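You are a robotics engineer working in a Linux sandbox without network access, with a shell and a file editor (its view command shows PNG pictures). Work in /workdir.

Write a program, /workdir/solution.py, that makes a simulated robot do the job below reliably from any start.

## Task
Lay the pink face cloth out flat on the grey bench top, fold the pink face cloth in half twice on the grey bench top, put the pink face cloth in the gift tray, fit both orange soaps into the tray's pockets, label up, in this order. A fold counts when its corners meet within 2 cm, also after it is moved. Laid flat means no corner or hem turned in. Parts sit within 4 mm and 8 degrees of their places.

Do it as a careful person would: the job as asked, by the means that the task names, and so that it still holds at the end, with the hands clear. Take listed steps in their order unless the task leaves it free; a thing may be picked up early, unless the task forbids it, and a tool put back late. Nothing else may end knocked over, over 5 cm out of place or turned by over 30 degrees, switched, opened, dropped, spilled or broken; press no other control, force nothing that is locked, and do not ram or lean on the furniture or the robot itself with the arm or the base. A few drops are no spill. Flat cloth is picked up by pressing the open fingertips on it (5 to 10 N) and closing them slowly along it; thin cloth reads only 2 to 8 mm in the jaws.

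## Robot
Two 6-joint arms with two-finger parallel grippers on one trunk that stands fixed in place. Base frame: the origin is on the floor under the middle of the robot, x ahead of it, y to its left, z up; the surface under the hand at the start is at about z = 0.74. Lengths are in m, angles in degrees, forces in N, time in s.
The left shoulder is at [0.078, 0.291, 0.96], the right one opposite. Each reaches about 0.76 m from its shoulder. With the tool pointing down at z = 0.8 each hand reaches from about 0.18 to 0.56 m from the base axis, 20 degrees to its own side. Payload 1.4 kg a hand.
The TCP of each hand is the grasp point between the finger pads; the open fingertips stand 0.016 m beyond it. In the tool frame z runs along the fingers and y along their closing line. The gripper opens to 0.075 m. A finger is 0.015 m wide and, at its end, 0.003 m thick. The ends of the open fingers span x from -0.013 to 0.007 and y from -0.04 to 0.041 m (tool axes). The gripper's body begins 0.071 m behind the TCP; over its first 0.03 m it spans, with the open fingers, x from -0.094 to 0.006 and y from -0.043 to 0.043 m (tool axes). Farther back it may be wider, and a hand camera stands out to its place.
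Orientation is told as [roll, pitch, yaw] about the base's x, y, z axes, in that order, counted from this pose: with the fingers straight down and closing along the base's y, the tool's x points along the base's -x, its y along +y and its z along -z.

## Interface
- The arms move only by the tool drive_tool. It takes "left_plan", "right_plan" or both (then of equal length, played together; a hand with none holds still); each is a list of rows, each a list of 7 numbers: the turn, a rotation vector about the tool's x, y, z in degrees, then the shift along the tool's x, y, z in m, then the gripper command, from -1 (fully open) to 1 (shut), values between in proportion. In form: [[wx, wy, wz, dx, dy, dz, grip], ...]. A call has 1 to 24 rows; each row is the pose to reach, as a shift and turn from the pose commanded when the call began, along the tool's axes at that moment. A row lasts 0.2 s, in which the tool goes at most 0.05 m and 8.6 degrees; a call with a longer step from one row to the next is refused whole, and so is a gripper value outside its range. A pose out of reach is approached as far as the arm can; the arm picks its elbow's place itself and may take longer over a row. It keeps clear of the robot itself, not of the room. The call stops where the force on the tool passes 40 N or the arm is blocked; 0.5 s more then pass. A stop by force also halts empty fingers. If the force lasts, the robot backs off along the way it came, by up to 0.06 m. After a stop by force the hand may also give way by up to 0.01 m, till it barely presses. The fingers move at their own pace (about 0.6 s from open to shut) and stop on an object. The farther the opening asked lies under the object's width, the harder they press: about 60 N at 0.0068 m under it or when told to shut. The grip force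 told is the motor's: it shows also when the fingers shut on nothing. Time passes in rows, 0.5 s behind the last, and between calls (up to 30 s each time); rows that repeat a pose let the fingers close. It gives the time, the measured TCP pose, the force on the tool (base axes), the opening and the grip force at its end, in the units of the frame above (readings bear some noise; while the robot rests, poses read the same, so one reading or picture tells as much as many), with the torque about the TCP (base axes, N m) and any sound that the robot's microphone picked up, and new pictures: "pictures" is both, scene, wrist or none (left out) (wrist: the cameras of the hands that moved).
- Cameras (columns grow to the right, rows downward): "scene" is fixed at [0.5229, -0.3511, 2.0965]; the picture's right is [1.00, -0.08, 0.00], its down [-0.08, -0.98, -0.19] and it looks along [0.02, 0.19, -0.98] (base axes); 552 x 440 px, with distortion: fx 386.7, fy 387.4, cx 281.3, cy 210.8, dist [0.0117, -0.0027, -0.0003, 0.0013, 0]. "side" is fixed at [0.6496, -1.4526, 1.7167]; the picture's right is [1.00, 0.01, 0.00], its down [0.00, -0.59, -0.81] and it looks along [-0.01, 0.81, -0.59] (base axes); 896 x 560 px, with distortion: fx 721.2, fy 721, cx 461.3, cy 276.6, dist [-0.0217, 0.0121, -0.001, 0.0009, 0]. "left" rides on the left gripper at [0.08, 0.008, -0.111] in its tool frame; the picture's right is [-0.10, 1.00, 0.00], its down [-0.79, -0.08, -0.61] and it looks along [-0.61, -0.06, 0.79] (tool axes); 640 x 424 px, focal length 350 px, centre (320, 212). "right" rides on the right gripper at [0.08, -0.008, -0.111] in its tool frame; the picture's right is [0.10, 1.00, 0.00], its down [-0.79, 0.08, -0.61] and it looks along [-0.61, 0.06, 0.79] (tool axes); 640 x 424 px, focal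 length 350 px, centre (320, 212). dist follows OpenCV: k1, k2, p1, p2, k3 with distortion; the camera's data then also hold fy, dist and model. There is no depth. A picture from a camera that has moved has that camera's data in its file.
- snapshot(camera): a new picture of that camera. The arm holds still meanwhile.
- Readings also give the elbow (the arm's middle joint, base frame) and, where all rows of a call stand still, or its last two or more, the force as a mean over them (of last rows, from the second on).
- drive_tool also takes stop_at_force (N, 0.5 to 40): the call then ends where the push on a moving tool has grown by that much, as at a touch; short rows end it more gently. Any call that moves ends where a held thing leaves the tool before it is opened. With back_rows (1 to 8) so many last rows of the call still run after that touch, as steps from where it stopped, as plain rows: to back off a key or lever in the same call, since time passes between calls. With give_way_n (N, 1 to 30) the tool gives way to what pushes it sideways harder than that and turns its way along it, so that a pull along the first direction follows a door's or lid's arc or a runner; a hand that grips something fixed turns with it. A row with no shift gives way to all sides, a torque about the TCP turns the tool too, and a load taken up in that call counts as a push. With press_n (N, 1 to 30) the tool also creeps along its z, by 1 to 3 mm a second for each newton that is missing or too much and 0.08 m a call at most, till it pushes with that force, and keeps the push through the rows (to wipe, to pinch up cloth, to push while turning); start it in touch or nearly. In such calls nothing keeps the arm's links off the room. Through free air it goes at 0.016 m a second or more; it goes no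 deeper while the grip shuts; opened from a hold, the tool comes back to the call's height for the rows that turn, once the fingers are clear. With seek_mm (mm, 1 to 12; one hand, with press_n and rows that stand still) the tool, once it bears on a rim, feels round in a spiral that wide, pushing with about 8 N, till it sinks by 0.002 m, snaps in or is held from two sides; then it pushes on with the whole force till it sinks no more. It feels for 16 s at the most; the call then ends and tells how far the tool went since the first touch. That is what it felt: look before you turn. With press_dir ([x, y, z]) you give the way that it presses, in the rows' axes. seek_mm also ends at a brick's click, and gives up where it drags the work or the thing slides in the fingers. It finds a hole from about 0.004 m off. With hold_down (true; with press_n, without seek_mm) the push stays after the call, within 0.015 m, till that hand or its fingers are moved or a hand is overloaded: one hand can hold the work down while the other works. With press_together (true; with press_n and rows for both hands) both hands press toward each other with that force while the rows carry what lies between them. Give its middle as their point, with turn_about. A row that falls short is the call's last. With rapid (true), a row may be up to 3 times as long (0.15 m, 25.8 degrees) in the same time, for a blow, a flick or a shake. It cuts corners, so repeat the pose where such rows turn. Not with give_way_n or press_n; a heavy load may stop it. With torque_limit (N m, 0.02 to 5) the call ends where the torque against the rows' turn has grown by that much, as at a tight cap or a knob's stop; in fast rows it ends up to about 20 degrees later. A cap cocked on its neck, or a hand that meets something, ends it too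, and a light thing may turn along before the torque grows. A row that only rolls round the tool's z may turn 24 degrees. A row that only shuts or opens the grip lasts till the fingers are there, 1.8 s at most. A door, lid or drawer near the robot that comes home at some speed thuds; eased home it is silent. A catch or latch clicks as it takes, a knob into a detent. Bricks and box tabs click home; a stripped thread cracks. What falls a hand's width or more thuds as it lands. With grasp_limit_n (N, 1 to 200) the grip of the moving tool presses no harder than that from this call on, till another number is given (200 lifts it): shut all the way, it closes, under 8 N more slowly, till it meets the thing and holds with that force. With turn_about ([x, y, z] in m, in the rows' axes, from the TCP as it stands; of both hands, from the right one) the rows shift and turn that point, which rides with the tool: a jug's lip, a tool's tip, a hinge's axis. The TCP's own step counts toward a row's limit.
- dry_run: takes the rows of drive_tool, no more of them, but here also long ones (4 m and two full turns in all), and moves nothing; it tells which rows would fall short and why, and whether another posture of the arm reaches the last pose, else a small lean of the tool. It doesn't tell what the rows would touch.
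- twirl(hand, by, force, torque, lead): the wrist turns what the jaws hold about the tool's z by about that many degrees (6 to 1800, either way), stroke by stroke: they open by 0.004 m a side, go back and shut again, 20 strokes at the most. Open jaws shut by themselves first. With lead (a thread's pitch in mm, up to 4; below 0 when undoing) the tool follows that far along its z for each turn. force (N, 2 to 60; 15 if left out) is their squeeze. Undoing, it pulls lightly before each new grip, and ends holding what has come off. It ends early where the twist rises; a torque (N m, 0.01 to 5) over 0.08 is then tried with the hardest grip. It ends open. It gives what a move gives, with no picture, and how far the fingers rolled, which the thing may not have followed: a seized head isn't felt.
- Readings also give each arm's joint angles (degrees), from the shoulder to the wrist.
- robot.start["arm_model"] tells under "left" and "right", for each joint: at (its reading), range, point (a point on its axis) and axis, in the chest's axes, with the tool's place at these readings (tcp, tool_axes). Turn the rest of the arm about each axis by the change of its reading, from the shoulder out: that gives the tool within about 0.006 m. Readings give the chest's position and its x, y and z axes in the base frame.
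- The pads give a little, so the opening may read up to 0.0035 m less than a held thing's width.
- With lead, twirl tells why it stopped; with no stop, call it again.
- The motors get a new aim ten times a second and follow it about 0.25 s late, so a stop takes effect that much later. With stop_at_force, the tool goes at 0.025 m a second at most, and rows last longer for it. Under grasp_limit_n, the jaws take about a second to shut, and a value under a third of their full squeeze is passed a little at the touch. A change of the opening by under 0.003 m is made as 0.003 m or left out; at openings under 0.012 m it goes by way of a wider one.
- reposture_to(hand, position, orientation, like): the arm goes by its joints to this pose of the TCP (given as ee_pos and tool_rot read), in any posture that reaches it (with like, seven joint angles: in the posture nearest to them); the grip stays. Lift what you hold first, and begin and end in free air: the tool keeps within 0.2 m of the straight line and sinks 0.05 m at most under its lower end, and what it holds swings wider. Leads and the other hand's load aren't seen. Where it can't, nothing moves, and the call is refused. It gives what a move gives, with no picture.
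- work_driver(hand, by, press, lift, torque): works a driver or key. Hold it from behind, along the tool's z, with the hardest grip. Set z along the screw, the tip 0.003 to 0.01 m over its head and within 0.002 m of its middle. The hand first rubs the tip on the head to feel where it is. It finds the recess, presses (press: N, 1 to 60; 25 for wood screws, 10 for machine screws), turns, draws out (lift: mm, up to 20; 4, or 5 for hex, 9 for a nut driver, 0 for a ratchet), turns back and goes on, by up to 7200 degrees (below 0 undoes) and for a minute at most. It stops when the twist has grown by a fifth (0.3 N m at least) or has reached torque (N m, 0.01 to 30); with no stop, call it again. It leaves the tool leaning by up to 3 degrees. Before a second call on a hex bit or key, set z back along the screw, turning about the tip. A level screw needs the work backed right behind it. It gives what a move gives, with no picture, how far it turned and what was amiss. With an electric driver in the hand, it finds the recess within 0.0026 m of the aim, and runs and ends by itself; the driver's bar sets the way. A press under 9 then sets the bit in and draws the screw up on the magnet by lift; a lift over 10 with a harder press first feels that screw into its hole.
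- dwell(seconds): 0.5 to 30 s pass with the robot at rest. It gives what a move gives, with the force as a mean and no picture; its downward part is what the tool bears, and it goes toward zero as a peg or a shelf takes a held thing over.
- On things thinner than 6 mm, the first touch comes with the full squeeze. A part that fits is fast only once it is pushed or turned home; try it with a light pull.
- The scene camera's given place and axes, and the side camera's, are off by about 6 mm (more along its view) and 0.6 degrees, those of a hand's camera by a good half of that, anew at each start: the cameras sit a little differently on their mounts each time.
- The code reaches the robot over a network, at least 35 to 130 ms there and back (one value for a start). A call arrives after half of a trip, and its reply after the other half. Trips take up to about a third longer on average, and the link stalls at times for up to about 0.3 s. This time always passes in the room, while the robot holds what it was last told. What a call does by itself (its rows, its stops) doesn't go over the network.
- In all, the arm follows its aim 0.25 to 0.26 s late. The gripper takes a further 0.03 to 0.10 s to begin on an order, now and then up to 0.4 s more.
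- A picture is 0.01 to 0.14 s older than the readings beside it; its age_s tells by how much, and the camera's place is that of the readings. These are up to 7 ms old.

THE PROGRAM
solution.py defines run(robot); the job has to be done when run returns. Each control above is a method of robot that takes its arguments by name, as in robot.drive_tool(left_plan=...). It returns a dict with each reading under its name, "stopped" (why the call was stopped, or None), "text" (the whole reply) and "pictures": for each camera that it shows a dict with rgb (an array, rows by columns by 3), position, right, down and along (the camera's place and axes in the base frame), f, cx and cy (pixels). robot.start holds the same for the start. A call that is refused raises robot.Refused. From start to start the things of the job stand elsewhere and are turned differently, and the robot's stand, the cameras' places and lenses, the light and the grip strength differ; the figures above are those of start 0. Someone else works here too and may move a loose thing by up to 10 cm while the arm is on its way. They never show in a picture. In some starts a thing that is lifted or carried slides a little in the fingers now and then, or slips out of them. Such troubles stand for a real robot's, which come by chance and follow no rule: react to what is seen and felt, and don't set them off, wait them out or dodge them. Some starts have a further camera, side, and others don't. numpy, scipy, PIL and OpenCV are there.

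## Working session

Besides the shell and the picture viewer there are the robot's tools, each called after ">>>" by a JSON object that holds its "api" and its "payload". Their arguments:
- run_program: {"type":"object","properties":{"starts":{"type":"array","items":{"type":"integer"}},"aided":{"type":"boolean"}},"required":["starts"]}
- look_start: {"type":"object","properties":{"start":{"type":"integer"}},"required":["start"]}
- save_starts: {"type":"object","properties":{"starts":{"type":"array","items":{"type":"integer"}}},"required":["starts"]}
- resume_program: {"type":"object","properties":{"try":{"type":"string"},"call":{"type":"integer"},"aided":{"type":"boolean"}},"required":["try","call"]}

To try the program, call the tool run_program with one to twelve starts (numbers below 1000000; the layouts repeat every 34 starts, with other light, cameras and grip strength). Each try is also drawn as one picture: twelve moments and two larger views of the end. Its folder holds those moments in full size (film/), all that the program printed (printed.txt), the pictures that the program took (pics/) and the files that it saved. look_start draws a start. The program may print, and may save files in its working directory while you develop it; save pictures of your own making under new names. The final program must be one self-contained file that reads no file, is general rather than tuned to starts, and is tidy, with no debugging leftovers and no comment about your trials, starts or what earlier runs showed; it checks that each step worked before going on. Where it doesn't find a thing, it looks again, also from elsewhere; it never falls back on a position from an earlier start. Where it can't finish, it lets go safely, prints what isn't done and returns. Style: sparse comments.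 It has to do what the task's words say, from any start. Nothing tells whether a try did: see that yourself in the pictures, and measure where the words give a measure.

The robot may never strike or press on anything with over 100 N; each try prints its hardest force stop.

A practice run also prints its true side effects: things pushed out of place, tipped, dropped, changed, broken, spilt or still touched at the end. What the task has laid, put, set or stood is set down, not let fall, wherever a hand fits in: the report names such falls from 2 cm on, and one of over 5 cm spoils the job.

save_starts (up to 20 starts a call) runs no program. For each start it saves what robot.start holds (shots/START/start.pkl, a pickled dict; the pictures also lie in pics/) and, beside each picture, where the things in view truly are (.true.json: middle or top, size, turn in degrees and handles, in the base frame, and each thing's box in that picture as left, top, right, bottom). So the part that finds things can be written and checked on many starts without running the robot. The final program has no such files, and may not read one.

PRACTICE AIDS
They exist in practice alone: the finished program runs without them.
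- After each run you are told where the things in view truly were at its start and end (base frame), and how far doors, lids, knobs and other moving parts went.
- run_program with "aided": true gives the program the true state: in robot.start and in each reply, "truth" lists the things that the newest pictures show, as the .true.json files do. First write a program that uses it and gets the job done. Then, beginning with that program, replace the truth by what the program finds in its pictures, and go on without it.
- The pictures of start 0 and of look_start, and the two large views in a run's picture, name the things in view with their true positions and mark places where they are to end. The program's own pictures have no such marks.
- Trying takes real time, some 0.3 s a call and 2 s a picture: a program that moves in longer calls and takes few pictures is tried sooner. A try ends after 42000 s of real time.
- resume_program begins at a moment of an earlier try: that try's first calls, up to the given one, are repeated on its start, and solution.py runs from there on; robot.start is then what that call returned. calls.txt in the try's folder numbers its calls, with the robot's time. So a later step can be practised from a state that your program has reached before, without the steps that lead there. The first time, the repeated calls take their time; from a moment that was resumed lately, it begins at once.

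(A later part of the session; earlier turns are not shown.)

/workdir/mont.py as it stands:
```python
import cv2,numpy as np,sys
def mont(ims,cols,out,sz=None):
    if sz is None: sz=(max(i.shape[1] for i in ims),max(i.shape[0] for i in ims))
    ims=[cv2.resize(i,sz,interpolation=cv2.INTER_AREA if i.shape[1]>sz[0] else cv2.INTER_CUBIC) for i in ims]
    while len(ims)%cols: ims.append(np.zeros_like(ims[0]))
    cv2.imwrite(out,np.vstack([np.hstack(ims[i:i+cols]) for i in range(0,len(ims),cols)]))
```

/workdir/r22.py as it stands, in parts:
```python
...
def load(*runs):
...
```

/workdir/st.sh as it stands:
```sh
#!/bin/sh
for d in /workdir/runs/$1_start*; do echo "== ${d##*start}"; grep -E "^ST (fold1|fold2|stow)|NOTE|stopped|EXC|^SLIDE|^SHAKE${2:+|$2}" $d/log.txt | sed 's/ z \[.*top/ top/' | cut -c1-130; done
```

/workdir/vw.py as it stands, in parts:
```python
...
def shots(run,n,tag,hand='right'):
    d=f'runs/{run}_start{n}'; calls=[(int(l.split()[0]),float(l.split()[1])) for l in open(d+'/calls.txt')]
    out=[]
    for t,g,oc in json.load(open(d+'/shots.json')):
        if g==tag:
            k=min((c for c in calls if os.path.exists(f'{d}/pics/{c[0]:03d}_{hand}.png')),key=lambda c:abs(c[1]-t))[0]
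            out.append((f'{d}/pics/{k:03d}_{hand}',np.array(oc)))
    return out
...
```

```bash
cd /workdir; cat src/f_soap.py; cat src/z_dev.py; cat q.py; cat keys.py | head -5 | cut -c1-300
```

```text
# ---------------------------------------------------------------- the soaps

def seat_of(tray, pocket, flip=0, lift=0.0):
    """The pose of a soap in a pocket, or `lift` above that."""
    return carried(tray, (POCKETS[pocket] + UP * (SOAP[2] - POCKET_DEPTH + lift), rz(math.radians(90 + flip))))


def hand_for(soap, held):
    """The hand's pose that puts a soap, `held` so in its frame, at a pose."""
    R = soap[1] @ held[1].T
    return soap[0] - R @ held[0], R


def misfit(soap, tray, pocket):
    """How a soap lies off its seat: the shift in the tray's axes, the yaw and the tilt."""
    p, R = within(seat_of(tray, pocket), soap)
    return p, wrap(bearing(R[:, 0]), 180), math.degrees(math.acos(min(R[2, 2], 1)))


class Soaps:
    def __init__(self, rig):
        self.rig = rig
        self.seated = set()

    def is_placed(self, soap, tray):
        return any(norm(misfit(soap, tray, k)[0][:2]) < 0.04 for k in self.seated)

    def survey(self):
        tray = self.rig.search(find_tray, 'the tray')
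        soaps = self.rig.search(lambda view: [s for s in find_soaps(view) if not self.is_placed(s, tray)], 'a soap')
        log('SURVEY', NOW[0], tray[0], round(bearing(tray[1][:, 0])), [s[0] for s in soaps], DBG); DBG.clear()  #DEV
        return tray, soaps

    def plan(self, soap, tray):
        """Hand, hold, pocket and flip with which the hand reaches both the soap and its seat."""
        def strain(hand, p, R):
            out = np.r_[unit(p[:2] - base_of(hand)[:2]), 0]
            if not reaches(hand, p, R):
                return math.inf
            return 5 * sum(not reaches(hand, p + k * out + z * UP, R)
                           for k, z in ((-0.01, -0.01), (-0.025, 0), (0.015, 0.02), (0.03, 0.04)))

        plans = []
        for hand, yaw, pitch in itertools.product(HANDS, (90, -90, 0, 180), range(-36, 41, 4)):
            R = tool(yaw, pitch)
            held = within((-TIP * R[:, 2] + 0.009 * abs(R[2, 0]) * UP, R), (np.zeros(3), np.eye(3)))
            cost = 0.6 * abs(pitch) + 6 * (yaw % 180 == 0) + strain(hand, *hand_for(soap, held))
            for pocket, flip in itertools.product({0, 1} - self.seated, (0, 180)) if cost < math.inf else ():
                plans.append((cost + strain(hand, *hand_for(seat_of(tray, pocket, flip), held)),
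                              hand, held, pocket, flip))
        plans = [p for p in plans if p[0] < math.inf]
        return min(plans, key=lambda p: p[0])[1:] if plans else None

    def reach(self, hand, soap, held, lift=0.0):
        p, R = hand_for(soap, held)
        end = tips(p, R)
        return leaning(hand, end[:2], end[2] - BENCH + lift, R)

    def bring(self, hand, pose, step=0.012, within=0.001):
        """Go to a pose with care and take a picture there."""
        done = self.rig.move({hand: [(*pose, None)]}, step=step, hold=1)
        self.rig.settle([hand], within, 3)
        self.rig.stay([hand], pictures='wrist')
        dev_show(self.rig, hand, 'bring')  #DEV
        return done

    def look_for(self, hand, soap, tray):
        """The soap nearest to where one is expected, as the hand's camera sees it, or None."""
        view, xy = self.rig.hand_view(hand), soap[0][:2]
        rough = sorted(find_soaps(view, xy - 0.17, xy + 0.17, soap[0][2]), key=lambda s: norm(s[0] - soap[0]))
        for guess in rough + [soap]:
            found = sight_soap(view, guess)
            log('  soap', guess[0], DBG, None if found is None else dev_pose(found)); DBG.clear()  #DEV
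            if found is not None and not self.is_placed(found, tray):
                flip = 180 * (found[1][:, 0] @ soap[1][:, 0] < 0)
                return found[0], found[1] @ rz(math.radians(flip))
        return None

    def take(self, hand, soap, held, tray):
        """Grip a soap and lift it; returns how it then lies in the hand and where it lay, or None."""
        rig = self.rig
        size = 2 * abs(held[1][1]) @ SOAP
        rig.travel({hand: self.reach(hand, soap, held, 0.11)}, size + 0.018,
                   then={hand: [(*self.reach(hand, soap, held, 0.075), None)]}, hold=1, pictures='wrist')
        for look in range(4):
            seen = self.look_for(hand, soap, tray)
            if seen is None:
                return None
            soap, moved = seen, norm(seen[0] - soap[0])
            if look and moved < 0.008:
                break
            self.bring(hand, self.reach(hand, soap, held, 0.06 if moved > 0.06 else 0.026), 0.02, 0.002)
        self.bring(hand, self.reach(hand, soap, held), 0.008, 0.002)
        log('  at soap', dev_pose(within(rig.pose(hand), sight_soap(rig.hand_view(hand), soap) or soap)), 'want', dev_pose(held), DBG); DBG.clear()  #DEV
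        rig.grip([hand], 0.0, hold=3, grasp_limit_n=20)
        dev_show(rig, hand, 'grip')  #DEV
        if abs(rig.width(hand) - size) > 0.006:
            return None
        rig.move({hand: [(*self.reach(hand, soap, held, 0.056), None)]}, step=0.014, hold=1, pictures='wrist')
        held = self.in_hand(hand, rig.hand_view(hand), held)
        return held and (held, soap)

    def in_hand(self, hand, view, held):
        """How the soap now lies in the hand; None if it is gone."""
        if self.rig.width(hand) < 0.03:
            return None
        pose = self.rig.pose(hand)
        seen = sight_soap(view, carried(pose, held), 0.005)
        log('  held', None if seen is None else dev_pose(within(pose, seen)), DBG); DBG.clear()  #DEV
        return held if seen is None else within(pose, seen)

    def take_stock(self, hand, held, tray):
        """How the soap lies in the hand and where the tray is, by the last picture; None if either is lost."""
        view = self.rig.hand_view(hand)
        held = self.in_hand(hand, view, held)
        if held is None:
            return None
        view.hide(points_of(carried(self.rig.pose(hand), held), CUBE * (SOAP + 0.001)))
        tray = sight_tray(view, tray)
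        log('  tray', None if tray is None else dev_pose(tray), DBG); DBG.clear()  #DEV
        return tray and (held, tray)

    def set_in(self, hand, held, tray, pocket, flip):
        """Steer the held soap over the pocket by sight and circle it in; returns the tray's pose, or None."""
        rig = self.rig

        def at(xy, height):
            p, R = seat_of(tray, pocket, flip, POCKET_DEPTH + height)
            return self.reach(hand, (p + np.r_[xy, 0], R), held)

        if not rig.travel({hand: at((0, 0), 0.037)}, hold=1, pictures='wrist'):
            return None
        looks, pushes, pushed = 0, 0, False
        while pushes < 6 and looks < 8:
            stock = self.take_stock(hand, held, tray)
            if stock is None:
                return None
            held, tray = stock
            soap = carried(rig.pose(hand), held)
            off, yaw, tilt = misfit(soap, tray, pocket)
            log(f'  MISFIT {off * 1000} {yaw:.1f} {tilt:.1f} | {dev_misfit()}')  #DEV
            bias = 0.002 * bool(pushes) * heading(120 * pushes)
            looks += 1
            if pushed and off[2] < POCKET_DEPTH - 0.0028 and abs(off[:2]).max() < 0.0035:
                rig.grip([hand], rig.width(hand) + 0.009, hold=2)
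                rig.move({hand: [(*self.reach(hand, soap, held, 0.035), None)]}, step=0.01, hold=1, pictures='wrist')
                return tray
            if pushed:
                rig.move({hand: [(*at(bias, 0.012), None)]}, step=0.01)
                looks, pushes, pushed = 0, pushes + 1, False
            elif (off[2] < POCKET_DEPTH + 0.01 and abs(yaw) < 2 + 0.5 * looks
                  and norm(soap[0][:2] - seat_of(tray, pocket)[0][:2] - bias) < 0.001 + 0.0004 * looks):
                radii = np.array([0, 2, 3, 4, 4, 5, 5, 6, 6, 7, 7, 7, 6, 5, 4, 2, 0]) / 1000
                rig.move({hand: [(*at(bias + r * heading(51 * k), -0.003 - 0.0005 * k), None)
                                 for k, r in enumerate(radii)]}, step=0.007, hold=1, pictures='wrist')
                dev_show(rig, hand, 'lower')  #DEV
                looks, pushed = 0, True
                continue
            self.bring(hand, at(bias, 0.02 if norm(off[:2]) > 0.015 else 0.006))
        return None

    def put_back(self, hand, held, soap):
        rig = self.rig
        rig.rise([hand], 0.09)
        rig.travel({hand: self.reach(hand, soap, held, 0.05)})
        rig.move({hand: [(*self.reach(hand, soap, held, -0.002), None)]}, step=0.01, hold=1)
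        rig.grip([hand], rig.width(hand) + 0.015, hold=2)

    def is_seated(self, hand, tray, pocket):
        view = self.rig.hand_view(hand)
        soap, tray = sight_soap(view, seat_of(tray, pocket), 0.004), sight_tray(view, tray)
        if soap is None or tray is None:
            log('  SEATED?', DBG); DBG.clear()  #DEV
            return False
        off, yaw, tilt = misfit(soap, tray, pocket)
        log(f'  SEATED {off * 1000} {yaw:.1f} {tilt:.1f} | {dev_misfit()}', DBG); DBG.clear()  #DEV
        return abs(off[:2]).max() < 0.004 and off[2] < 0.0025 and abs(yaw) < 6 and tilt < 10

    def move_one(self, soap, tray, hand, held, pocket, flip):
        log('PLAN', hand, dev_pose(held), pocket, flip)  #DEV
        taken = self.take(hand, soap, held, tray)
        if taken:
            tray = self.set_in(hand, taken[0], tray, pocket, flip)
            if tray and self.is_seated(hand, tray, pocket):
                self.seated.add(pocket)
            elif self.rig.width(hand) > 0.03 and self.rig.squeeze(hand) > 3:
                self.put_back(hand, *taken)

    def fill(self):
        for _ in range(8):
            tray, soaps = self.survey()
            for soap in soaps:
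                plan = self.plan(soap, tray)
                if plan:
                    self.move_one(soap, tray, *plan)
                    break
            if len(self.seated) == 2:
                return
        raise Failed(f'{2 - len(self.seated)} of the soaps not seated')
import time, traceback
np.set_printoptions(precision=3, suppress=True, linewidth=220)
LOG = open('log.txt', 'w'); T0 = time.time(); TRUTH = {}; NOW = [0]; VAR = {}
def log(*a): print(*a, file=LOG, flush=True)
def dev_reply(r):
    NOW[0] = r.get('time_s', NOW[0])
    soaps = []
    for t in r.get('truth') or []:
        TRUTH[t['name']] = t
        if 'guest soap' in t['name']: soaps.append(t)
    if soaps: TRUTH['soaps'] = soaps
    extra = [l for l in r['text'].split('\n') if l.startswith(('stopped', 'left hand', 'right hand', 'sound', 'heard'))]
    if extra: log('  |', str(extra)[:230])
def dev_show(rig, hands, tag):
    for h in ([hands] if isinstance(hands, str) else hands):
        p, R = rig.pose(h); L = rig.reply
        log(f"  {tag:7s} t={L['time_s']:.0f} {h[0]} p={p} e={((p - rig.arms[h].goal[0]) * 1000).round(1)} rot={np.round(L[h + '_tool_rot'])} F={np.round(L.get(h + '_mean force', L[h + '_wrist_force']))} w={L[h + '_width']} ff={L[h + '_finger_force']}")
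def dev_side(rig):
    try: dev_reply(rig.robot.snapshot(camera='side'))
    except Exception: pass
def dev_outline(o):
    c = TRUTH.get('pink face cloth'); s = ''
    if c:
        oc = np.array(c['own_corners']); s = f"open={c['lies_open']} top={c['top_z']} oc={oc.round(3).tolist()}"
    log(f"LOOK t={NOW[0]:.0f}/{time.time() - T0:.0f} area={o.area / CLOTH ** 2:.2f} angles={[round(k.angle) for k in o.corners]} {s}")
def dev_gaps(tag, u, v):
    c = TRUTH.get('pink face cloth')
    if not c: return
    oc = np.array(c['own_corners']); B = np.array([u, v])
    log('GAPS', tag, ' '.join(f"{i}-{j}:{((B @ (oc[i, :2] - oc[j, :2])) * 1000).round().astype(int).tolist()}" for i, j in ((1, 0), (2, 3), (0, 3), (1, 2))), 'z', ((oc[:, 2] - BENCH) * 1000).round().astype(int).tolist(), 'max', round(1000 * max(norm(a[:2] - b[:2]) for a in oc for b in oc)))
def which(robot):
    k = np.array(robot.start['pictures']['scene']['position'])
    return min(KEYS, key=lambda i: np.linalg.norm(KEYS[i] - k))

def dev_pose(pose): return f"{(pose[0] * 1000).round(1)} {Rot.from_matrix(pose[1]).as_euler('xyz', degrees=True).round(1)}".replace('  ', ' ')
def dev_misfit():
    t = TRUTH.get('wooden gift tray')
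    if not t: return ''
    tray = level_pose(t['centre'], 0.772, t['yaw'])
    fits = [(misfit(level_pose(s['centre'], s['centre'][2], s['yaw']), tray, k), s['tilt']) for s in TRUTH.get('soaps', []) for k in (0, 1)]
    return ' '.join(f"true {(f[0][0] * 1000).round(1)} {f[0][1]:.0f} {f[1]}" for f in fits if norm(f[0][0][:2]) < 0.04) + f" tray {t['centre'][:2]} {t['yaw']}"

def dev_resync(rig):
    for h in HANDS:
        R = tool(55 * SIGN[h]); p = over((0.21, 0.53 * SIGN[h]), 0.17, R)
        rig.reply = rig.robot.reposture_to(hand=h, position=p.tolist(), orientation=Rot.from_matrix(R @ DOWN).as_euler('xyz', degrees=True).tolist())
        rig.arms[h].sent = rig.arms[h].goal = (p, R)
def true_pairs(u, v):
    """fold 1: {hand: top - bottom}"""
    oc = np.array(TRUTH['pink face cloth']['own_corners']); k = np.argsort(-oc[:, :2] @ v); out = {}
    for h, pair in zip(HANDS, (k[:2], k[2:])):
        b, t = pair[np.argsort(oc[pair, 2])]; out[h] = (t, b)
    return out
def dev_state(tag, u, v):
    c = TRUTH['pink face cloth']; oc = np.array(c['own_corners']); B = np.array([u, v]); P = VAR.get('pairs')
    if not P: return
    r = lambda a: np.round(np.asarray(a) * 1000).astype(int).tolist()
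    A, Bq, C, D = P['right'][1], P['right'][0], P['left'][0], P['left'][1]
    d = lambda i, j: r(B @ (oc[i, :2] - oc[j, :2]))
    far = norm(oc[A, :2] - oc[D, :2]) > 0.15
    log('ST', tag, f"B-A{d(Bq, A)} C-D{d(C, D)}" if far else f"B{d(Bq, A)} C{d(C, A)} D{d(D, A)} max={round(1000 * max(norm(a[:2] - b[:2]) for a in oc for b in oc))}",
        'z', r(oc[[A, Bq, C, D], 2] - BENCH), 'A', r(B @ oc[A, :2]), *(['D', r(B @ oc[D, :2])] if far else []), 'top', r(c['top_z'] - BENCH), f't={NOW[0]:.0f}')
    SHOTS.append((NOW[0], tag, oc[[A, Bq, C, D]].tolist())); __import__('json').dump(SHOTS, open('shots.json', 'w'))
SHOTS = []
dev_gaps = dev_state
def dev_track(tag, job, u, v):
    """own corners (ordered as at the flat look) and fingertips, in u, v"""
    oc = np.array(TRUTH['pink face cloth']['own_corners'])[VAR['order']]; B = np.array([u, v])
    r = lambda a: np.round(np.asarray(a) * 1000).astype(int).tolist()
    f = lambda p: r(np.r_[B @ p[:2], p[2] - BENCH])
    log('TR', tag, 'L tip', f(tips(*job.rig.pose('left'))), 'C', f(oc[0]), 'D', f(oc[3]), 'sh', r(B @ job.shift['left']), '| R tip', f(tips(*job.rig.pose('right'))), 'B', f(oc[1]), 'A', f(oc[2]), 'sh', r(B @ job.shift['right']), 'top', r(TRUTH['pink face cloth']['top_z'] - BENCH))
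def dev_order(quad):
    oc = np.array(TRUTH['pink face cloth']['own_corners'])[:, :2]
    VAR['order'] = k = [int(np.argmin(np.linalg.norm((oc - oc.mean(0)) - (q - quad.mean(0)), axis=1))) for q in quad]
    VAR['pairs'] = dict(left=(k[0], k[3]), right=(k[1], k[2]))
def dev_bite(job, spots, u, v):
    job.rig.stay(HANDS, pictures='wrist'); dev_reply(job.rig.robot.snapshot(camera='scene')); dev_track('pinch', job, u, v)
    oc = np.array(TRUTH['pink face cloth']['own_corners'])[VAR['order']]
    log('BITE', *[f"{h[0]} gauged {(s.at - s.mark) @ u * 1000:.0f} true {265 - (oc[j, :2] - oc[i, :2]) @ u * 1000:.0f}" for (h, s), (i, j) in zip(spots.items(), ((0, 3), (1, 2)))])
def dev_view(job, tag, hand, xy, way):
    P = VAR['pairs']; oc = np.array(TRUTH['pink face cloth']['own_corners'])[[P['right'][1], P['right'][0], P['left'][0], P['left'][1]]]
    rig = job.rig; pic = dict(rig.reply['pictures'][hand]); pic['rgb'] = np.asarray(pic['rgb'], np.uint8)
    __import__('pickle').dump(dict(pic=pic, pose=rig.pose(hand), hand=hand, xy=xy + job.shift[hand], way=way, oc=oc, mounts=rig.arms[hand].mounts, floor=job.floor[hand]), open(f'view_{tag}_{NOW[0]:.0f}.pkl', 'wb'))
    log('  view', tag, hand)

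def dev_tray(job, o):
    w = job.spine; c = points_of(job.tray, BED)[:2]; rel = (o.points - c) @ np.array([w, left_of(w)]).T
    log('BED along', (rel[:, 0].min() * 1000).round(), (rel[:, 0].max() * 1000).round(), 'across', (rel[:, 1].min() * 1000).round(), (rel[:, 1].max() * 1000).round(), 'area', round(o.area / CLOTH ** 2, 3), 'overhang', round(job.overhang(o.points), 3), 'tray', job.tray[0][:2].round(3))
def quiet(f):
    def g(*a, **k):
        try: return f(*a, **k)
        except (KeyError, TypeError): return None
    return g
dev_state, dev_track, dev_order, dev_misfit = map(quiet, (dev_state, dev_track, dev_order, dev_misfit))
def dev_crease(job, quad, u, v, turns):
    if not VAR.get('crease'): return
    rig, keep, out = job.rig, dict(job.shift), []
    for corner, s, R in ((quad[1], 1, turns[1]), (quad[0], -1, turns[0])):
        spot = Spot(corner + s * 0.04 * v + 0.035 * u, corner + s * 0.035 * v, R)
        above = lambda z: job.paths({'left': [spot.stop(0.053, z)]})
        rig.travel({'left': above(0.07)['left'][0][:2]}, 0.053, then=above(0.035), hold=1)
        rig.settle(['left'], 0.003, 2); rig.stay(['left'], pictures='wrist')
        c = job.sight('left', quad, spot.mark, 0.03, z=0.011)
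        out += [np.array([u, v]) @ (job.shift['left'] - keep['left']) * 1000 if c is not None else None]
        job.shift = dict(keep); rig.rise(['left'], 0.07)
    log('CREASE', out)

def dev_phase(job, tag, layers):
    if VAR.get('phase') and layers == 1 and 'uv' in VAR:
        job.rig.stay(HANDS, pictures='wrist'); dev_track(tag, job, *VAR['uv']); dev_show(job.rig, HANDS, tag)
import re,glob,sys,numpy as np
def nums(s): return [float(x) for x in re.findall(r'-?\d+\.?\d*',s)]
def rows(runs):
  out=[]
  for r in runs:
    for f in sorted(glob.glob(f'runs/{r}_start*/log.txt')):
        c=dict(name=f.split('/')[1].replace('_start','_'),notes=[]); ph=None
        for l in open(f):
            l=l.rstrip().replace('np.float64','')
            if l in('FOLD1','FOLD2','STOW'): ph=l
            if l.startswith(('NOTE','SHAKE','SLIDE')) or 'stopped in' in l: c['notes'].append((ph or '-')[-1]+':'+l.replace('NOTE ','').strip(" |['")[:12])
            if l.startswith('ST '):
                t=l.split()[1]; n=nums(l.split(t)[1].replace('B-A','').replace('C-D',''))
                if t=='fold1': c['f1']=np.array(n[:4])
                elif 'max=' in l and (t=='fold2' or t not in c or t=='stow'): c[t]=np.array(n[:6]); c[t+'m']=n[6]; c[t+'z']=n[7:11]
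            if l.startswith('BED'): c['bed']=nums(l)
            if ph=='STOW' and l.startswith('  pinch'): c['w']=float(re.search(r'w=([\d.]+)',l)[1])*1000; c['ez']=nums(l.split('e=')[1])[2]
            if ph=='STOW' and l.startswith('  gauge'): c['g']=nums(l)
            if ph=='STOW' and l.startswith('  LEVEL'): c['lev']=nums(l)[1:]
        out.append(c)
  return out
f=lambda v:' '.join(f'{int(round(x)):3d}' for x in v)
if __name__=='__main__':
  R=rows(sys.argv[1:])
  for c in R:
    if 'stow' in c: print(c['name'],'f1',f(c['f1']),'|f2',f(c['fold2']),f"m{c['fold2m']:.0f}",'|d',f(c['stow']-c['fold2']),f"M{c['stowm']:.0f}",'|held',f(c['held']),f"w{c['w']:.1f} ez{c['ez']:.0f} ar{c['bed'][4]:.3f}",*c['notes'])
    else: print(c['name'],'f1',f(c.get('f1',[])),'|f2',f(c.get('fold2',[])),*c['notes'])
  S=[c for c in R if 'stow' in c and c['stowm']<35]
  for k,v in (('f1',[c['f1'] for c in S]),('f2',[c['fold2'] for c in S]),('d',[c['stow']-c['fold2'] for c in S]),('fin',[c['stow'] for c in S]),('bed',[c['bed'][:4] for c in S])):
    print(k.ljust(4),np.round(np.mean(v,0),1).tolist(),np.round(np.std(v,0),1).tolist())
  v=np.array([c['stow'] for c in S]); CD=v[:,2:4]-v[:,4:6]; CB=v[:,2:4]-v[:,0:2]
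  print('fin CD',CD.mean(0).round(1),CD.std(0).round(1),'CB',CB.mean(0).round(1),CB.std(0).round(1),'ok',sum(c['stowm']<=20 for c in S),'of',len(R))
KEYS= {0: [0.5229, -0.3511, 2.0965], 1: [0.714, -0.3639, 2.1057], 2: [0.797, -0.1178, 2.093], 3: [0.4942, 0.3049, 2.0258], 4: [0.6223, -0.3479, 2.1127], 5: [0.4034, -0.0348, 2.1077], 6: [0.5946, 0.2754, 2.0359], 7: [0.5277, 0.2607, 2.0621], 8: [0.7397, -0.2101, 2.1163], 9: [0.6429, -0.1826, 2.1044],
```

```bash
cd /workdir; python3 q.py 056 057 058 062; ./st.sh 063 'stopped' | head -20
```

```text
056_108 f1  -8 -10  -4 -13 |f2  -9   8  -8  17   4   8 m19 |d  -3   1  -7  -4   1  -5 M22 |held  -1   5 -20  17  -8   4 w10.1 ez12 ar0.271 -:level right  1:level right 
056_110 f1  -7 -16  -4 -17 |f2 -15   9 -10   0   0  -4 m19 |d  11  -3   5  -3   7  -9 M22 |held   1   6 -20   2 -11  -6 w10.5 ez1 ar0.266
056_113 f1 -11 -16   1 -16 |f2 -16  10 -12  10  -8  13 m19 |d   6   0   4  -6   3  -9 M14 |held   3   7 -18   9 -13  10 w10.4 ez1 ar0.272
056_122 f1   1  -2   4  -9 |f2  -2  -1  -6   5  10   6 m16 |d  -6   0  -5  -2  -4 -10 M18 |held  -2  -4  -7   1  -7  -2 w10.9 ez4 ar0.265
056_129 f1   1  -6   7 -11 |f2  -6   1  -6   3  10   5 m16 |d  -5   1  -6   3  -7  -4 M16 |held  -6   1 -13   3 -15   3 w10.2 ez7 ar0.267 W:again
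056_131 f1 -12 -12  -9 -13 |f2 -11  11 -11  24   0  14 m26 |d   0  -1  -3   1  -1  -4 M29 |held   0   8  -7  21 -14   9 w10.1 ez6 ar0.262
056_137 f1  -6 -11  10 -16 |f2 -10   4 -13  10   7  11 m20 |d  -4  -2  -3  -3  -5  -7 M18 |held   5  -2   0   6  -1   7 w11.1 ez11 ar0.260
056_138 f1  -9 -18   8 -18 |f2 -12   6 -21   3  -8  10 m21 |d   1   5   7   2  -2  -5 M15 |held  -1   8 -11   8 -25  14 w10.7 ez4 ar0.267 1:again 2:thin 0.0042 2:thin 0.0045
056_140 f1   1 -14   6 -12 |f2 -10  -1  -8   1   5  10 m19 |d   0  -2  -4  -3  -3  -7 M14 |held  -2  -3  -7  -1  -6   7 w11.3 ez8 ar0.247
056_205 f1   0  -3  -1 -13 |f2  -2  -2  -2   1  12  -7 m16 |d  -5  -3  -5  -4   1  -4 M22 |held  -6  -1 -16   4 -10  -2 w11.8 ez10 ar0.270 W:again
056_206 f1  -9 -13  -5 -11 |f2 -10   8 -35   7 -16  -4 m36 |d -22 -16 -26 -17 -25 -17 M62 |held  -2   8   1   6 -11  -5 w8.6 ez5 ar0.265
056_214 f1   1  -9   5 -12 |f2  -9   0  -8  -3   3  -2 m12 |d  -6   3  -8   2  -7  -3 M16 |held   1  -4  -6  -8  -6  -6 w11.3 ez9 ar0.241
057_110 f1  -3 -16   4 -13 |f2 -14   4 -11   8  -1   9 m14 |d   2   1   3  -3   7 -11 M19 |held   2  -2  -7   4  -6  -3 w10.4 ez4 ar0.262
057_131 f1 -12 -18   2 -19 |f2 -18  10 -15  16  -7  18 m21 |d  12  -2   6   1   5  -9 M19 |held   4   7 -16  15  -9   9 w9.9 ez4 ar0.266
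057_341 f1   2 -10   2 -15 |f2  -8  -3  -7   1   4   3 m14 |d  -2   0  -5  -1  -3  -8 M14 |held  -5  -2 -13   0 -20   2 w11.0 ez12 ar0.244 -:doubled
057_342 f1   1 -12  -2  -6 |f2  -9  -3 -12   6  -1  19 m23 |d -21   5 -30   4 -30  -3 M43 |held  -1   0 -11   8 -13  10 w10.4 ez3 ar0.256 -:level right 
057_344 f1   6  -5   0 -11 |f2  -4  -5  -2  -1  12   0 m17 |d  -1   0  -3  -2   1 -11 M19 |held  -5  -6 -16   0 -19  -2 w12.7 ez8 ar0.263 2:thin 0.0055
057_346 f1   0 -12  -2 -17 |f2 -11   1  -9   0   5  -1 m16 |d  -4  -1  -9   4  -7  -1 M18 |held  -6   1 -15   3 -18   4 w11.2 ez9 ar0.247 -:level right  -:stopped in r
057_348 f1  -5 -12  -2 -14 |f2 -11   5 -10  14   1   7 m17 |d   7  -3  -1  -3   3  -8 M19 |held  -2   2  -7  11 -13   5 w10.5 ez2 ar0.272
057_350 f1   1 -10  10 -16 |f2 -10  -1 -13   3   7   6 m20 |d  -1   1   2   0 -10  -5 M11 |held  -5  -2 -11   2 -17   6 w11.2 ez8 ar0.256 W:again
057_351 f1  -1 -14   8 -16 |f2 -14  -2 -10  -5  -4   3 m14 |d   4   2  -3   2  -4  -2 M13 |held  -5  -1 -25   3 -22   7 w11.7 ez2 ar0.269 W:again
057_360 f1   1 -12   4 -14 |f2 -11  -2 -12   3   2  11 m18 |d   0   2  -1   0   1 -10 M16 |held  -2  -4  -7   0  -7   2 w10.5 ez5 ar0.243 W:again
057_367 f1  -5 -14   4 -12 |f2 -12   4  -9   4   2   5 m14 |d   1   1   0  -1   6  -9 M21 |held  -7   4 -16   6 -15   3 w9.6 ez6 ar0.257 W:again
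057_369 f1  -5 -13  -1 -15 |f2 -12   4 -12  11   1   8 m16 |d   5   0   1   0   5  -7 M20 |held  -5   4 -10  13 -16   6 w10.4 ez6 ar0.254
058_216 f1   6 -13  12 -15 |f2 -13  -6 -12  -1   1   9 m21 |d   2   0   2  -6   3 -11 M16 |held  -5  -5 -24   0 -14   8 w10.8 ez11 ar0.271 -:level right  -:doubled 1:level right  1:again W:again
058_217 f1   2 -15   7 -19 |f2 -13  -1 -14   0  -5  10 m14 |d   6  -6   5  -5   9 -15 M13 |held  -3  -3 -10  -4 -24   4 w10.9 ez5 ar0.244 1:again
058_218 f1  -6 -23  10 -22 |f2 -23   6 -20  11  -7  22 m24 |d  -2  -1  -1  -8   6 -21 M25 |held   3   1  -2   6  -2  10 w9.2 ez2 ar0.269
058_219 f1  -2 -16  13 -17 |f2 -15   2 -13   4   2  10 m19 |d  -9  -2 -15  -1 -15  -4 M28 |held   5  -7   2  -5   4   3 w10.9 ez7 ar0.248 W:again
058_220 f1  -4 -19   3 -21 |f2 -18   5 -14   4  -7   7 m18 |d  -1  -3 -11  -2 -16  -7 M25 |held  -2   2 -22   8 -19   5 w10.3 ez5 ar0.250
058_221 f1   8 -11 -10 -13 |f2 -10  -5  -9  -2   3   2 m15 |d   3  -8  -2  -7   2 -14 M16 |held  -1  -8  -8  -3  -5  -2 w10.8 ez10 ar0.247 W:again
058_222 f1  |f2  -:SHAKE left [ -:SHAKE left [ -:SHAKE left [
058_223 f1   5  -8  18 -17 |f2  -7  -6 -10  -2   4  20 m28 |d   1  -3  -5  -4  -6 -10 M20 |held  -4  -4 -11  -5 -13  15 w10.7 ez7 ar0.257 1:again 2:thin 0.0052 W:again
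058_224 f1   2 -15   8 -20 |f2 -15  -1 -13   6  -3  13 m18 |d   2   3  -4   2  -6  -2 M19 |held   0  -5  -5   2 -11   7 w10.9 ez3 ar0.232
058_225 f1   5 -10  16 -13 |f2  -8  -6 -10  -5   7   9 m23 |d   0   0  -4   1  -7  -6 M15 |held  -7  -6 -14  -4 -19   9 w10.7 ez6 ar0.258 1:again
058_226 f1 -11 -18  14 -24 |f2 -18  10 -13   0 -13  15 m21 |d  -1  -4  -2  -7  -4 -12 M20 |held  -1  10 -16  -1 -16  11 w8.9 ez6 ar0.263 1:again
058_227 f1   3  -9   3 -19 |f2  -8   0  -8   1   4   1 m13 |d   2  -3   0  -3   1  -8 M14 |held  -3  -5  -8   0 -10   0 w10.9 ez6 ar0.257
062_681 f1  |f2 
062_682 f1   2 -14   7 -17 |f2 -14  -2 -12   0  -6   5 m14 |d   3   2  -2  -1  -1  -2 M14 |held  -4   0 -11  -1 -22   6 w9.4 ez4 ar0.270
062_684 f1   8 -11   3 -12 |f2 -12  -8  -8  -3  -2   3 m14 |d  -7  -4  -9  -8 -10  -9 M23 |held  -5  -6 -24  -4 -20   5 w10.8 ez9 ar0.256
062_686 f1   0 -15   6 -16 |f2 -14  -1 -15   8   5  10 m22 |d   0  -2  -7  -4 -13  -3 M22 |held   2  -8  -4   0  -3   0 w10.8 ez8 ar0.248 -:level right  1:again
062_688 f1  -5 -15  12 -18 |f2 -13   6 -10   8   1  12 m16 |d   8  -7   8  -5  13 -10 M19 |held  -2   2 -11   7 -11  10 w10.5 ez3 ar0.267
062_690 f1   6  -7   9 -17 |f2  -8  -6  -9  -4   0  -2 m10 |d  -8  -6 -12  -3 -16  -4 M22 |held  -8  -6 -15  -2 -23  -5 w10.8 ez10 ar0.250
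062_693 f1   1 -11   2 -18 |f2 -12  -2 -19   9  15   4 m34 |d  17 -24  10 -24  -8 -22 M27 |held   7  -6   7   5  10  -2 w8.8 ez7 ar0.242 -:stopped in r
062_694 f1   1 -15   3 -23 |f2 -12   0  -8   4   1   5 m14 |d   3  -1  -6  -4   3  -9 M18 |held  -5   0 -13   5 -15   1 w11.1 ez2 ar0.256
062_696 f1  -2 -15  12 -20 |f2 -14   3 -10   1   1   8 m15 |d  10  -4 -13  -8 -16 -15 M24 |held  -1   0 -16   0 -10   1 w12.0 ez4 ar0.253
062_700 f1   0 -13  11 -20 |f2 -11   0 -13   6  -1  12 m16 |d   2   0  -7  -4 -11  -8 M20 |held  -5  -1 -10   6 -19   8 w11.0 ez4 ar0.225 1:again
062_703 f1   4  -8  15 -18 |f2  -8  -5 -10  -3   6  13 m22 |d   0  -3  -3  -4 -12 -11 M15 |held  -6  -3 -14   0 -10   9 w11.5 ez7 ar0.238 2:again
062_707 f1  -3 -14   3 -17 |f2 -15   3 -12   3  -3   5 m15 |d   1  -8  -6  -9  -5 -16 M19 |held  -5   1 -23   9 -17   5 w11.6 ez5 ar0.253
f1   [-1.1, -12.5, 5.2, -16.1] [5.3, 4.2, 6.2, 3.4]
f2   [-11.5, 1.0, -10.8, 3.9, 1.4, 7.4] [4.1, 5.0, 3.8, 6.2, 5.9, 6.0]
d    [1.0, -1.9, -2.7, -3.0, -2.8, -8.3] [5.3, 4.4, 5.6, 4.5, 7.2, 4.7]
fin  [-10.5, -0.9, -13.5, 0.8, -1.4, -0.9] [5.4, 7.0, 5.4, 7.5, 8.5, 6.5]
bed  [-69.1, 76.8, -72.2, 80.3] [13.6, 13.2, 11.4, 11.4]
fin CD [-12.1   1.8] [5.3 6.2] CB [-3.   1.7] [4.5 5.1] ok 31 of 48
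== 682
ST fold1 B-A[0, -12] C-D[-9, -4] top 25 t=112
ST fold2 B[-9, 1] C[-10, 6] D[2, 7] max=13 top 44 t=163
ST fold2 B[-10, 0] C[-12, 6] D[0, 8] max=13 top 40 t=188
ST stow B[-7, -1] C[-13, -1] D[1, -1] max=14 top 35 t=228
ST stow B[-5, -8] C[-10, -9] D[2, -12] max=13 top 36 t=270
ST stow B[-2, -18] C[-7, -18] D[4, -18] max=19 top 37 t=311
NOTE again
NOTE again
ST stow B[3, -26] C[-4, -24] D[3, -24] max=26 top 37 t=360
NOTE again
ST stow B[4, -29] C[-1, -31] D[5, -31] max=33 top 38 t=406
== 684
ST fold1 B-A[-2, -12] C-D[5, -12] top 26 t=131
ST fold2 B[-12, -1] C[-11, 6] D[14, 12] max=29 top 40 t=181
ST fold2 B[-12, 0] C[-14, 7] D[3, 8] max=17 top 37 t=206
ST stow B[-11, -6] C[-13, -3] D[0, -4] max=13 top 37 t=248
ST stow B[-6, -11] C[-9, -9] D[3, -11] max=12 top 36 t=290
ST stow B[-2, -18] C[-3, -17] D[3, -17] max=18 top 37 t=331
ST stow B[1, -21] C[-4, -21] D[-2, -19] max=21 top 42 t=373
```

```bash
cd /workdir; cat mm.py; cat st.sh; ls runs/062_start682 runs/062_start682/pics | head -120; nproc; python3 -c "import torch" ; python3 -c "import sklearn"; pip list 2>/dev/null | head -40
```

```text
import cv2,sys
from mont import mont
ims=[]
for a in sys.argv[2:]:
    run,*ns=a.split(',')
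    for n in ns:
        import glob
        f=glob.glob(f'runs/{run}/pics/{n}*.png')[0]; im=cv2.imread(f)
        if 'scene' in f:
            import numpy as np
            h=cv2.cvtColor(im,cv2.COLOR_BGR2LAB)[...,1].astype(int); h=cv2.blur(h.astype(np.float32),(15,15)); y,x=np.unravel_index(h.argmax(),h.shape)
            im=cv2.resize(cv2.getRectSubPix(im,(150,100),(float(x),float(y))),(640,424),interpolation=cv2.INTER_CUBIC)
        elif 'side' not in f: im=im[::-1,::-1].copy()
        cv2.putText(im,run[4:]+' '+n,(3,24),0,0.8,(0,0,255),2); ims.append(im)
mont(ims,int(sys.argv[1]),'v/m0.png',(400,265))
#!/bin/sh
for d in /workdir/runs/$1_start*; do echo "== ${d##*start}"; grep -E "^ST (fold1|fold2|stow)|NOTE|stopped|EXC|^SLIDE|^SHAKE${2:+|$2}" $d/log.txt | sed 's/ z \[.*top/ top/' | cut -c1-130; done
runs/062_start682:
calls.txt
film
film.png
log.txt
pics
printed.txt
shots.json
solution.py

runs/062_start682/pics:
000_left.json
000_left.png
000_right.json
000_right.png
000_scene.json
000_scene.png
000_side.json
000_side.png
003_scene.json
003_scene.png
005_left.json
005_left.png
010_left.json
010_left.png
023_scene.json
023_scene.png
027_left.json
027_left.png
027_right.json
027_right.png
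033_left.json
033_left.png
033_right.json
033_right.png
051_scene.json
051_scene.png
053_left.json
053_left.png
053_right.json
053_right.png
059_left.json
059_left.png
059_right.json
059_right.png
065_left.json
065_left.png
065_right.json
065_right.png
072_left.json
072_left.png
072_right.json
072_right.png
076_left.json
076_left.png
076_right.json
076_right.png
079_left.json
079_left.png
079_right.json
079_right.png
085_left.json
085_left.png
085_right.json
085_right.png
089_left.json
089_left.png
089_right.json
089_right.png
093_left.json
093_left.png
093_right.json
093_right.png
096_left.json
096_left.png
096_right.json
096_right.png
100_left.json
100_left.png
100_right.json
100_right.png
103_left.json
103_left.png
103_right.json
103_right.png
108_scene.json
108_scene.png
110_left.json
110_left.png
115_left.json
115_left.png
117_left.json
117_left.png
122_left.json
122_left.png
124_left.json
124_left.png
130_left.json
130_left.png
136_left.json
136_left.png
145_left.json
145_left.png
148_left.json
148_left.png
153_left.json
153_left.png
167_scene.json
167_scene.png
169_right.json
169_right.png
171_right.json
171_right.png
176_right.json
176_right.png
181_right.json
181_right.png
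184_right.json
184_right.png
189_scene.json
2Traceback (most recent call last):
  File "<string>", line 1, in <module>
    import torch
ModuleNotFoundError: No module named 'torch'
Traceback (most recent call last):
  File "<string>", line 1, in <module>
    import sklearn
ModuleNotFoundError: No module named 'sklearn'
```

```bash
cd /workdir; cat mont.py; for r in 058_start216 058_start218 058_start219 058_start220 057_start342 056_start131; do echo $r $(ls runs/$r/pics/*right.png | tail -4 | xargs -n1 basename); grep -E "^ST (stow|down)" runs/$r/log.txt; done; nproc; free -g
```

```text
import cv2,numpy as np,sys
def mont(ims,cols,out,sz=None):
    if sz is None: sz=(max(i.shape[1] for i in ims),max(i.shape[0] for i in ims))
    ims=[cv2.resize(i,sz,interpolation=cv2.INTER_AREA if i.shape[1]>sz[0] else cv2.INTER_CUBIC) for i in ims]
    while len(ims)%cols: ims.append(np.zeros_like(ims[0]))
    cv2.imwrite(out,np.vstack([np.hstack(ims[i:i+cols]) for i in range(0,len(ims),cols)]))
058_start216 297_right.png 302_right.png 303_right.png 305_right.png
ST down B[-3, -6] C[-18, -2] D[-7, 5] max=18 z [24, 34, 65, 59] A [-294, -456] top 68 t=270
ST stow B[-11, -6] C[-10, -7] D[4, -2] max=16 z [8, 8, 21, 30] A [-321, -460] top 46 t=279
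058_start218 246_right.png 251_right.png 252_right.png 255_right.png
ST down B[-2, 5] C[-6, 11] D[-4, 13] max=13 z [36, 45, 56, 65] A [92, -801] top 65 t=210
ST stow B[-25, 5] C[-21, 3] D[-1, 1] max=25 z [8, 8, 18, 27] A [82, -803] top 44 t=219
058_start219 284_right.png 287_right.png 288_right.png 291_right.png
ST down B[2, -8] C[2, -6] D[4, 1] max=9 z [17, 40, 53, 66] A [31, -531] top 66 t=254
ST stow B[-24, 0] C[-28, 3] D[-13, 6] max=28 z [8, 8, 13, 27] A [37, -550] top 47 t=265
058_start220 253_right.png 258_right.png 259_right.png 262_right.png
ST down B[2, -2] C[-13, 7] D[-11, -2] max=18 z [22, 40, 67, 72] A [321, -656] top 72 t=222
ST stow B[-19, 2] C[-25, 2] D[-23, 0] max=25 z [8, 8, 26, 34] A [310, -665] top 38 t=232
057_start342 178_right.png 180_right.png 191_right.png 196_right.png
ST down B[1, -2] C[-8, 7] D[-8, 8] max=13 z [31, 44, 58, 68] A [-107, -668] top 69 t=226
ST stow B[-30, 2] C[-42, 10] D[-31, 16] max=43 z [8, 8, 19, 22] A [-99, -680] top 42 t=235
056_start131 160_right.png 162_right.png 173_right.png 179_right.png
ST down B[0, 9] C[-5, 23] D[-11, 12] max=24 z [36, 47, 55, 74] A [-489, -488] top 74 t=198
ST stow B[-11, 10] C[-14, 25] D[-1, 10] max=29 z [8, 10, 16, 26] A [-514, -488] top 43 t=206
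2
               total        used        free      shared  buff/cache   available
Mem:               3           0           3           0           0           3
Swap:              0           0           0
```

```bash
cd /workdir; for r in 058_start216 058_start218 058_start219 058_start220 057_start342 056_start131; do ls runs/$r/pics/*right.png | tail -1; done; python3 - <<'E'
import cv2,glob
from mont import mont
ims=[]
for r in '058_start216 058_start218 058_start219 058_start220 057_start342 056_start131'.split():
    import json
    sh=json.load(open(f'runs/{r}/shots.json'))
    t=[s[0] for s in sh if s[1]=='stow'][0]
    calls=open(f'runs/{r}/calls.txt').read().split('\n')
    fs=sorted(glob.glob(f'runs/{r}/pics/*_scene.png')); 
    rs=sorted(glob.glob(f'runs/{r}/pics/*_right.png'))
    print(r,t,[f[-14:] for f in fs[-5:]])
    print('\n'.join(l[:100] for l in calls if f'{int(t)}.' in l))
E
```

```text
runs/058_start216/pics/305_right.png
runs/058_start218/pics/255_right.png
runs/058_start219/pics/291_right.png
runs/058_start220/pics/262_right.png
runs/057_start342/pics/196_right.png
runs/056_start131/pics/179_right.png
058_start216 278.8 ['/151_scene.png', '/205_scene.png', '/231_scene.png', '/247_scene.png', '/279_scene.png']
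217 278.8 s drive_tool
218 278.9 s snapshot
058_start218 219.1 ['/104_scene.png', '/162_scene.png', '/184_scene.png', '/200_scene.png', '/228_scene.png']
174 219.1 s drive_tool
175 219.2 s snapshot
058_start219 264.6 ['/127_scene.png', '/183_scene.png', '/210_scene.png', '/226_scene.png', '/266_scene.png']
197 264.6 s drive_tool
198 264.8 s snapshot
058_start220 231.7 ['/104_scene.png', '/159_scene.png', '/182_scene.png', '/198_scene.png', '/235_scene.png']
171 231.7 s drive_tool
172 231.8 s snapshot
057_start342 235.2 ['/060_scene.png', '/111_scene.png', '/164_scene.png', '/186_scene.png', '/201_scene.png']
174 235.2 s drive_tool
175 235.3 s snapshot
056_start131 205.8 ['/049_scene.png', '/103_scene.png', '/144_scene.png', '/168_scene.png', '/183_scene.png']
158 205.8 s drive_tool
159 205.9 s snapshot
```

```bash
cd /workdir; python3 - <<'E'
import cv2,glob
from mont import mont
ims=[]
for r,n in (('058_start216',231),('058_start218',184),('058_start219',210),('058_start220',182),('057_start342',186),('056_start131',168)):
    rs=[f for f in sorted(glob.glob(f'runs/{r}/pics/*_right.png')) if int(f.split('/')[-1][:3])<n]
    im=cv2.imread(rs[-1])[::-1,::-1].copy(); cv2.putText(im,r+' '+rs[-1][-13:-10],(3,24),0,0.8,(0,0,255),2); ims.append(im)
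mont(ims,2,'v/m0.png')
E
```

```text
(no output)
```

View /workdir/v/m0.png

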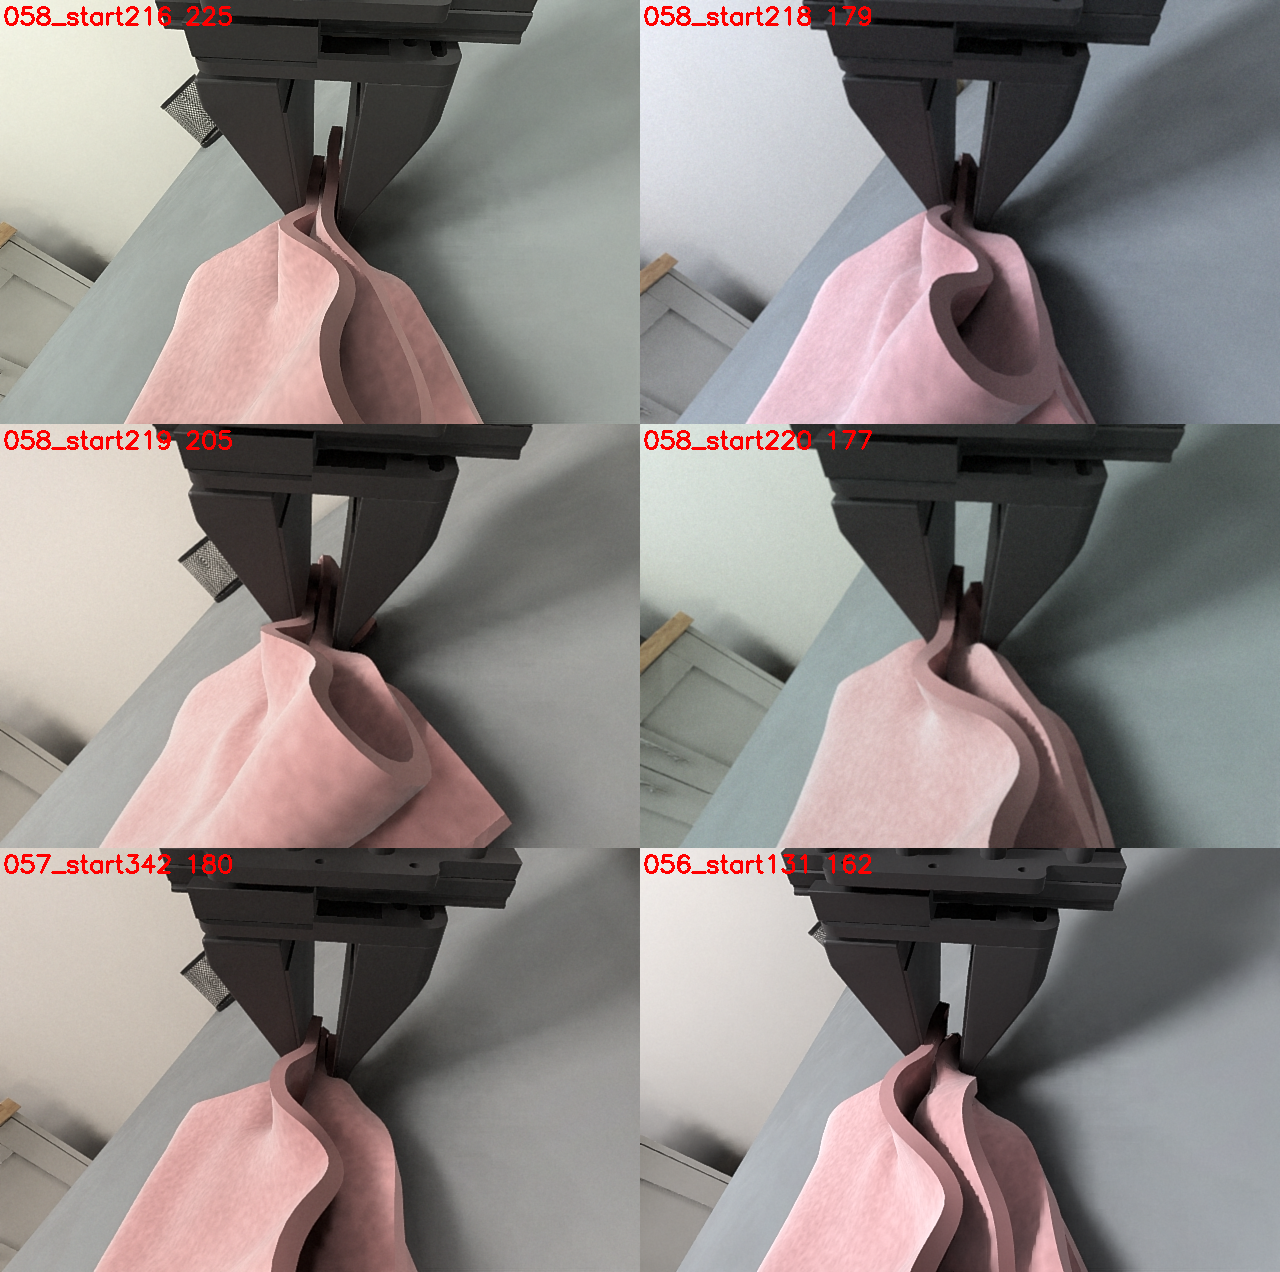

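```bash
cd /workdir; python3 - <<'E'
import cv2,glob
from mont import mont
ims=[]
for r,n in (('058_start216',247),('058_start218',200),('058_start219',226),('058_start220',198),('057_start342',201),('056_start131',183)):
    rs=[f for f in sorted(glob.glob(f'runs/{r}/pics/*_right.png')) if int(f.split('/')[-1][:3])<n]
    im=cv2.imread(rs[-1])[::-1,::-1].copy(); cv2.putText(im,r+' '+rs[-1][-13:-10],(3,24),0,0.8,(0,0,255),2); ims.append(im)
mont(ims,2,'v/m0.png')
E
```

```text
(no output)
```

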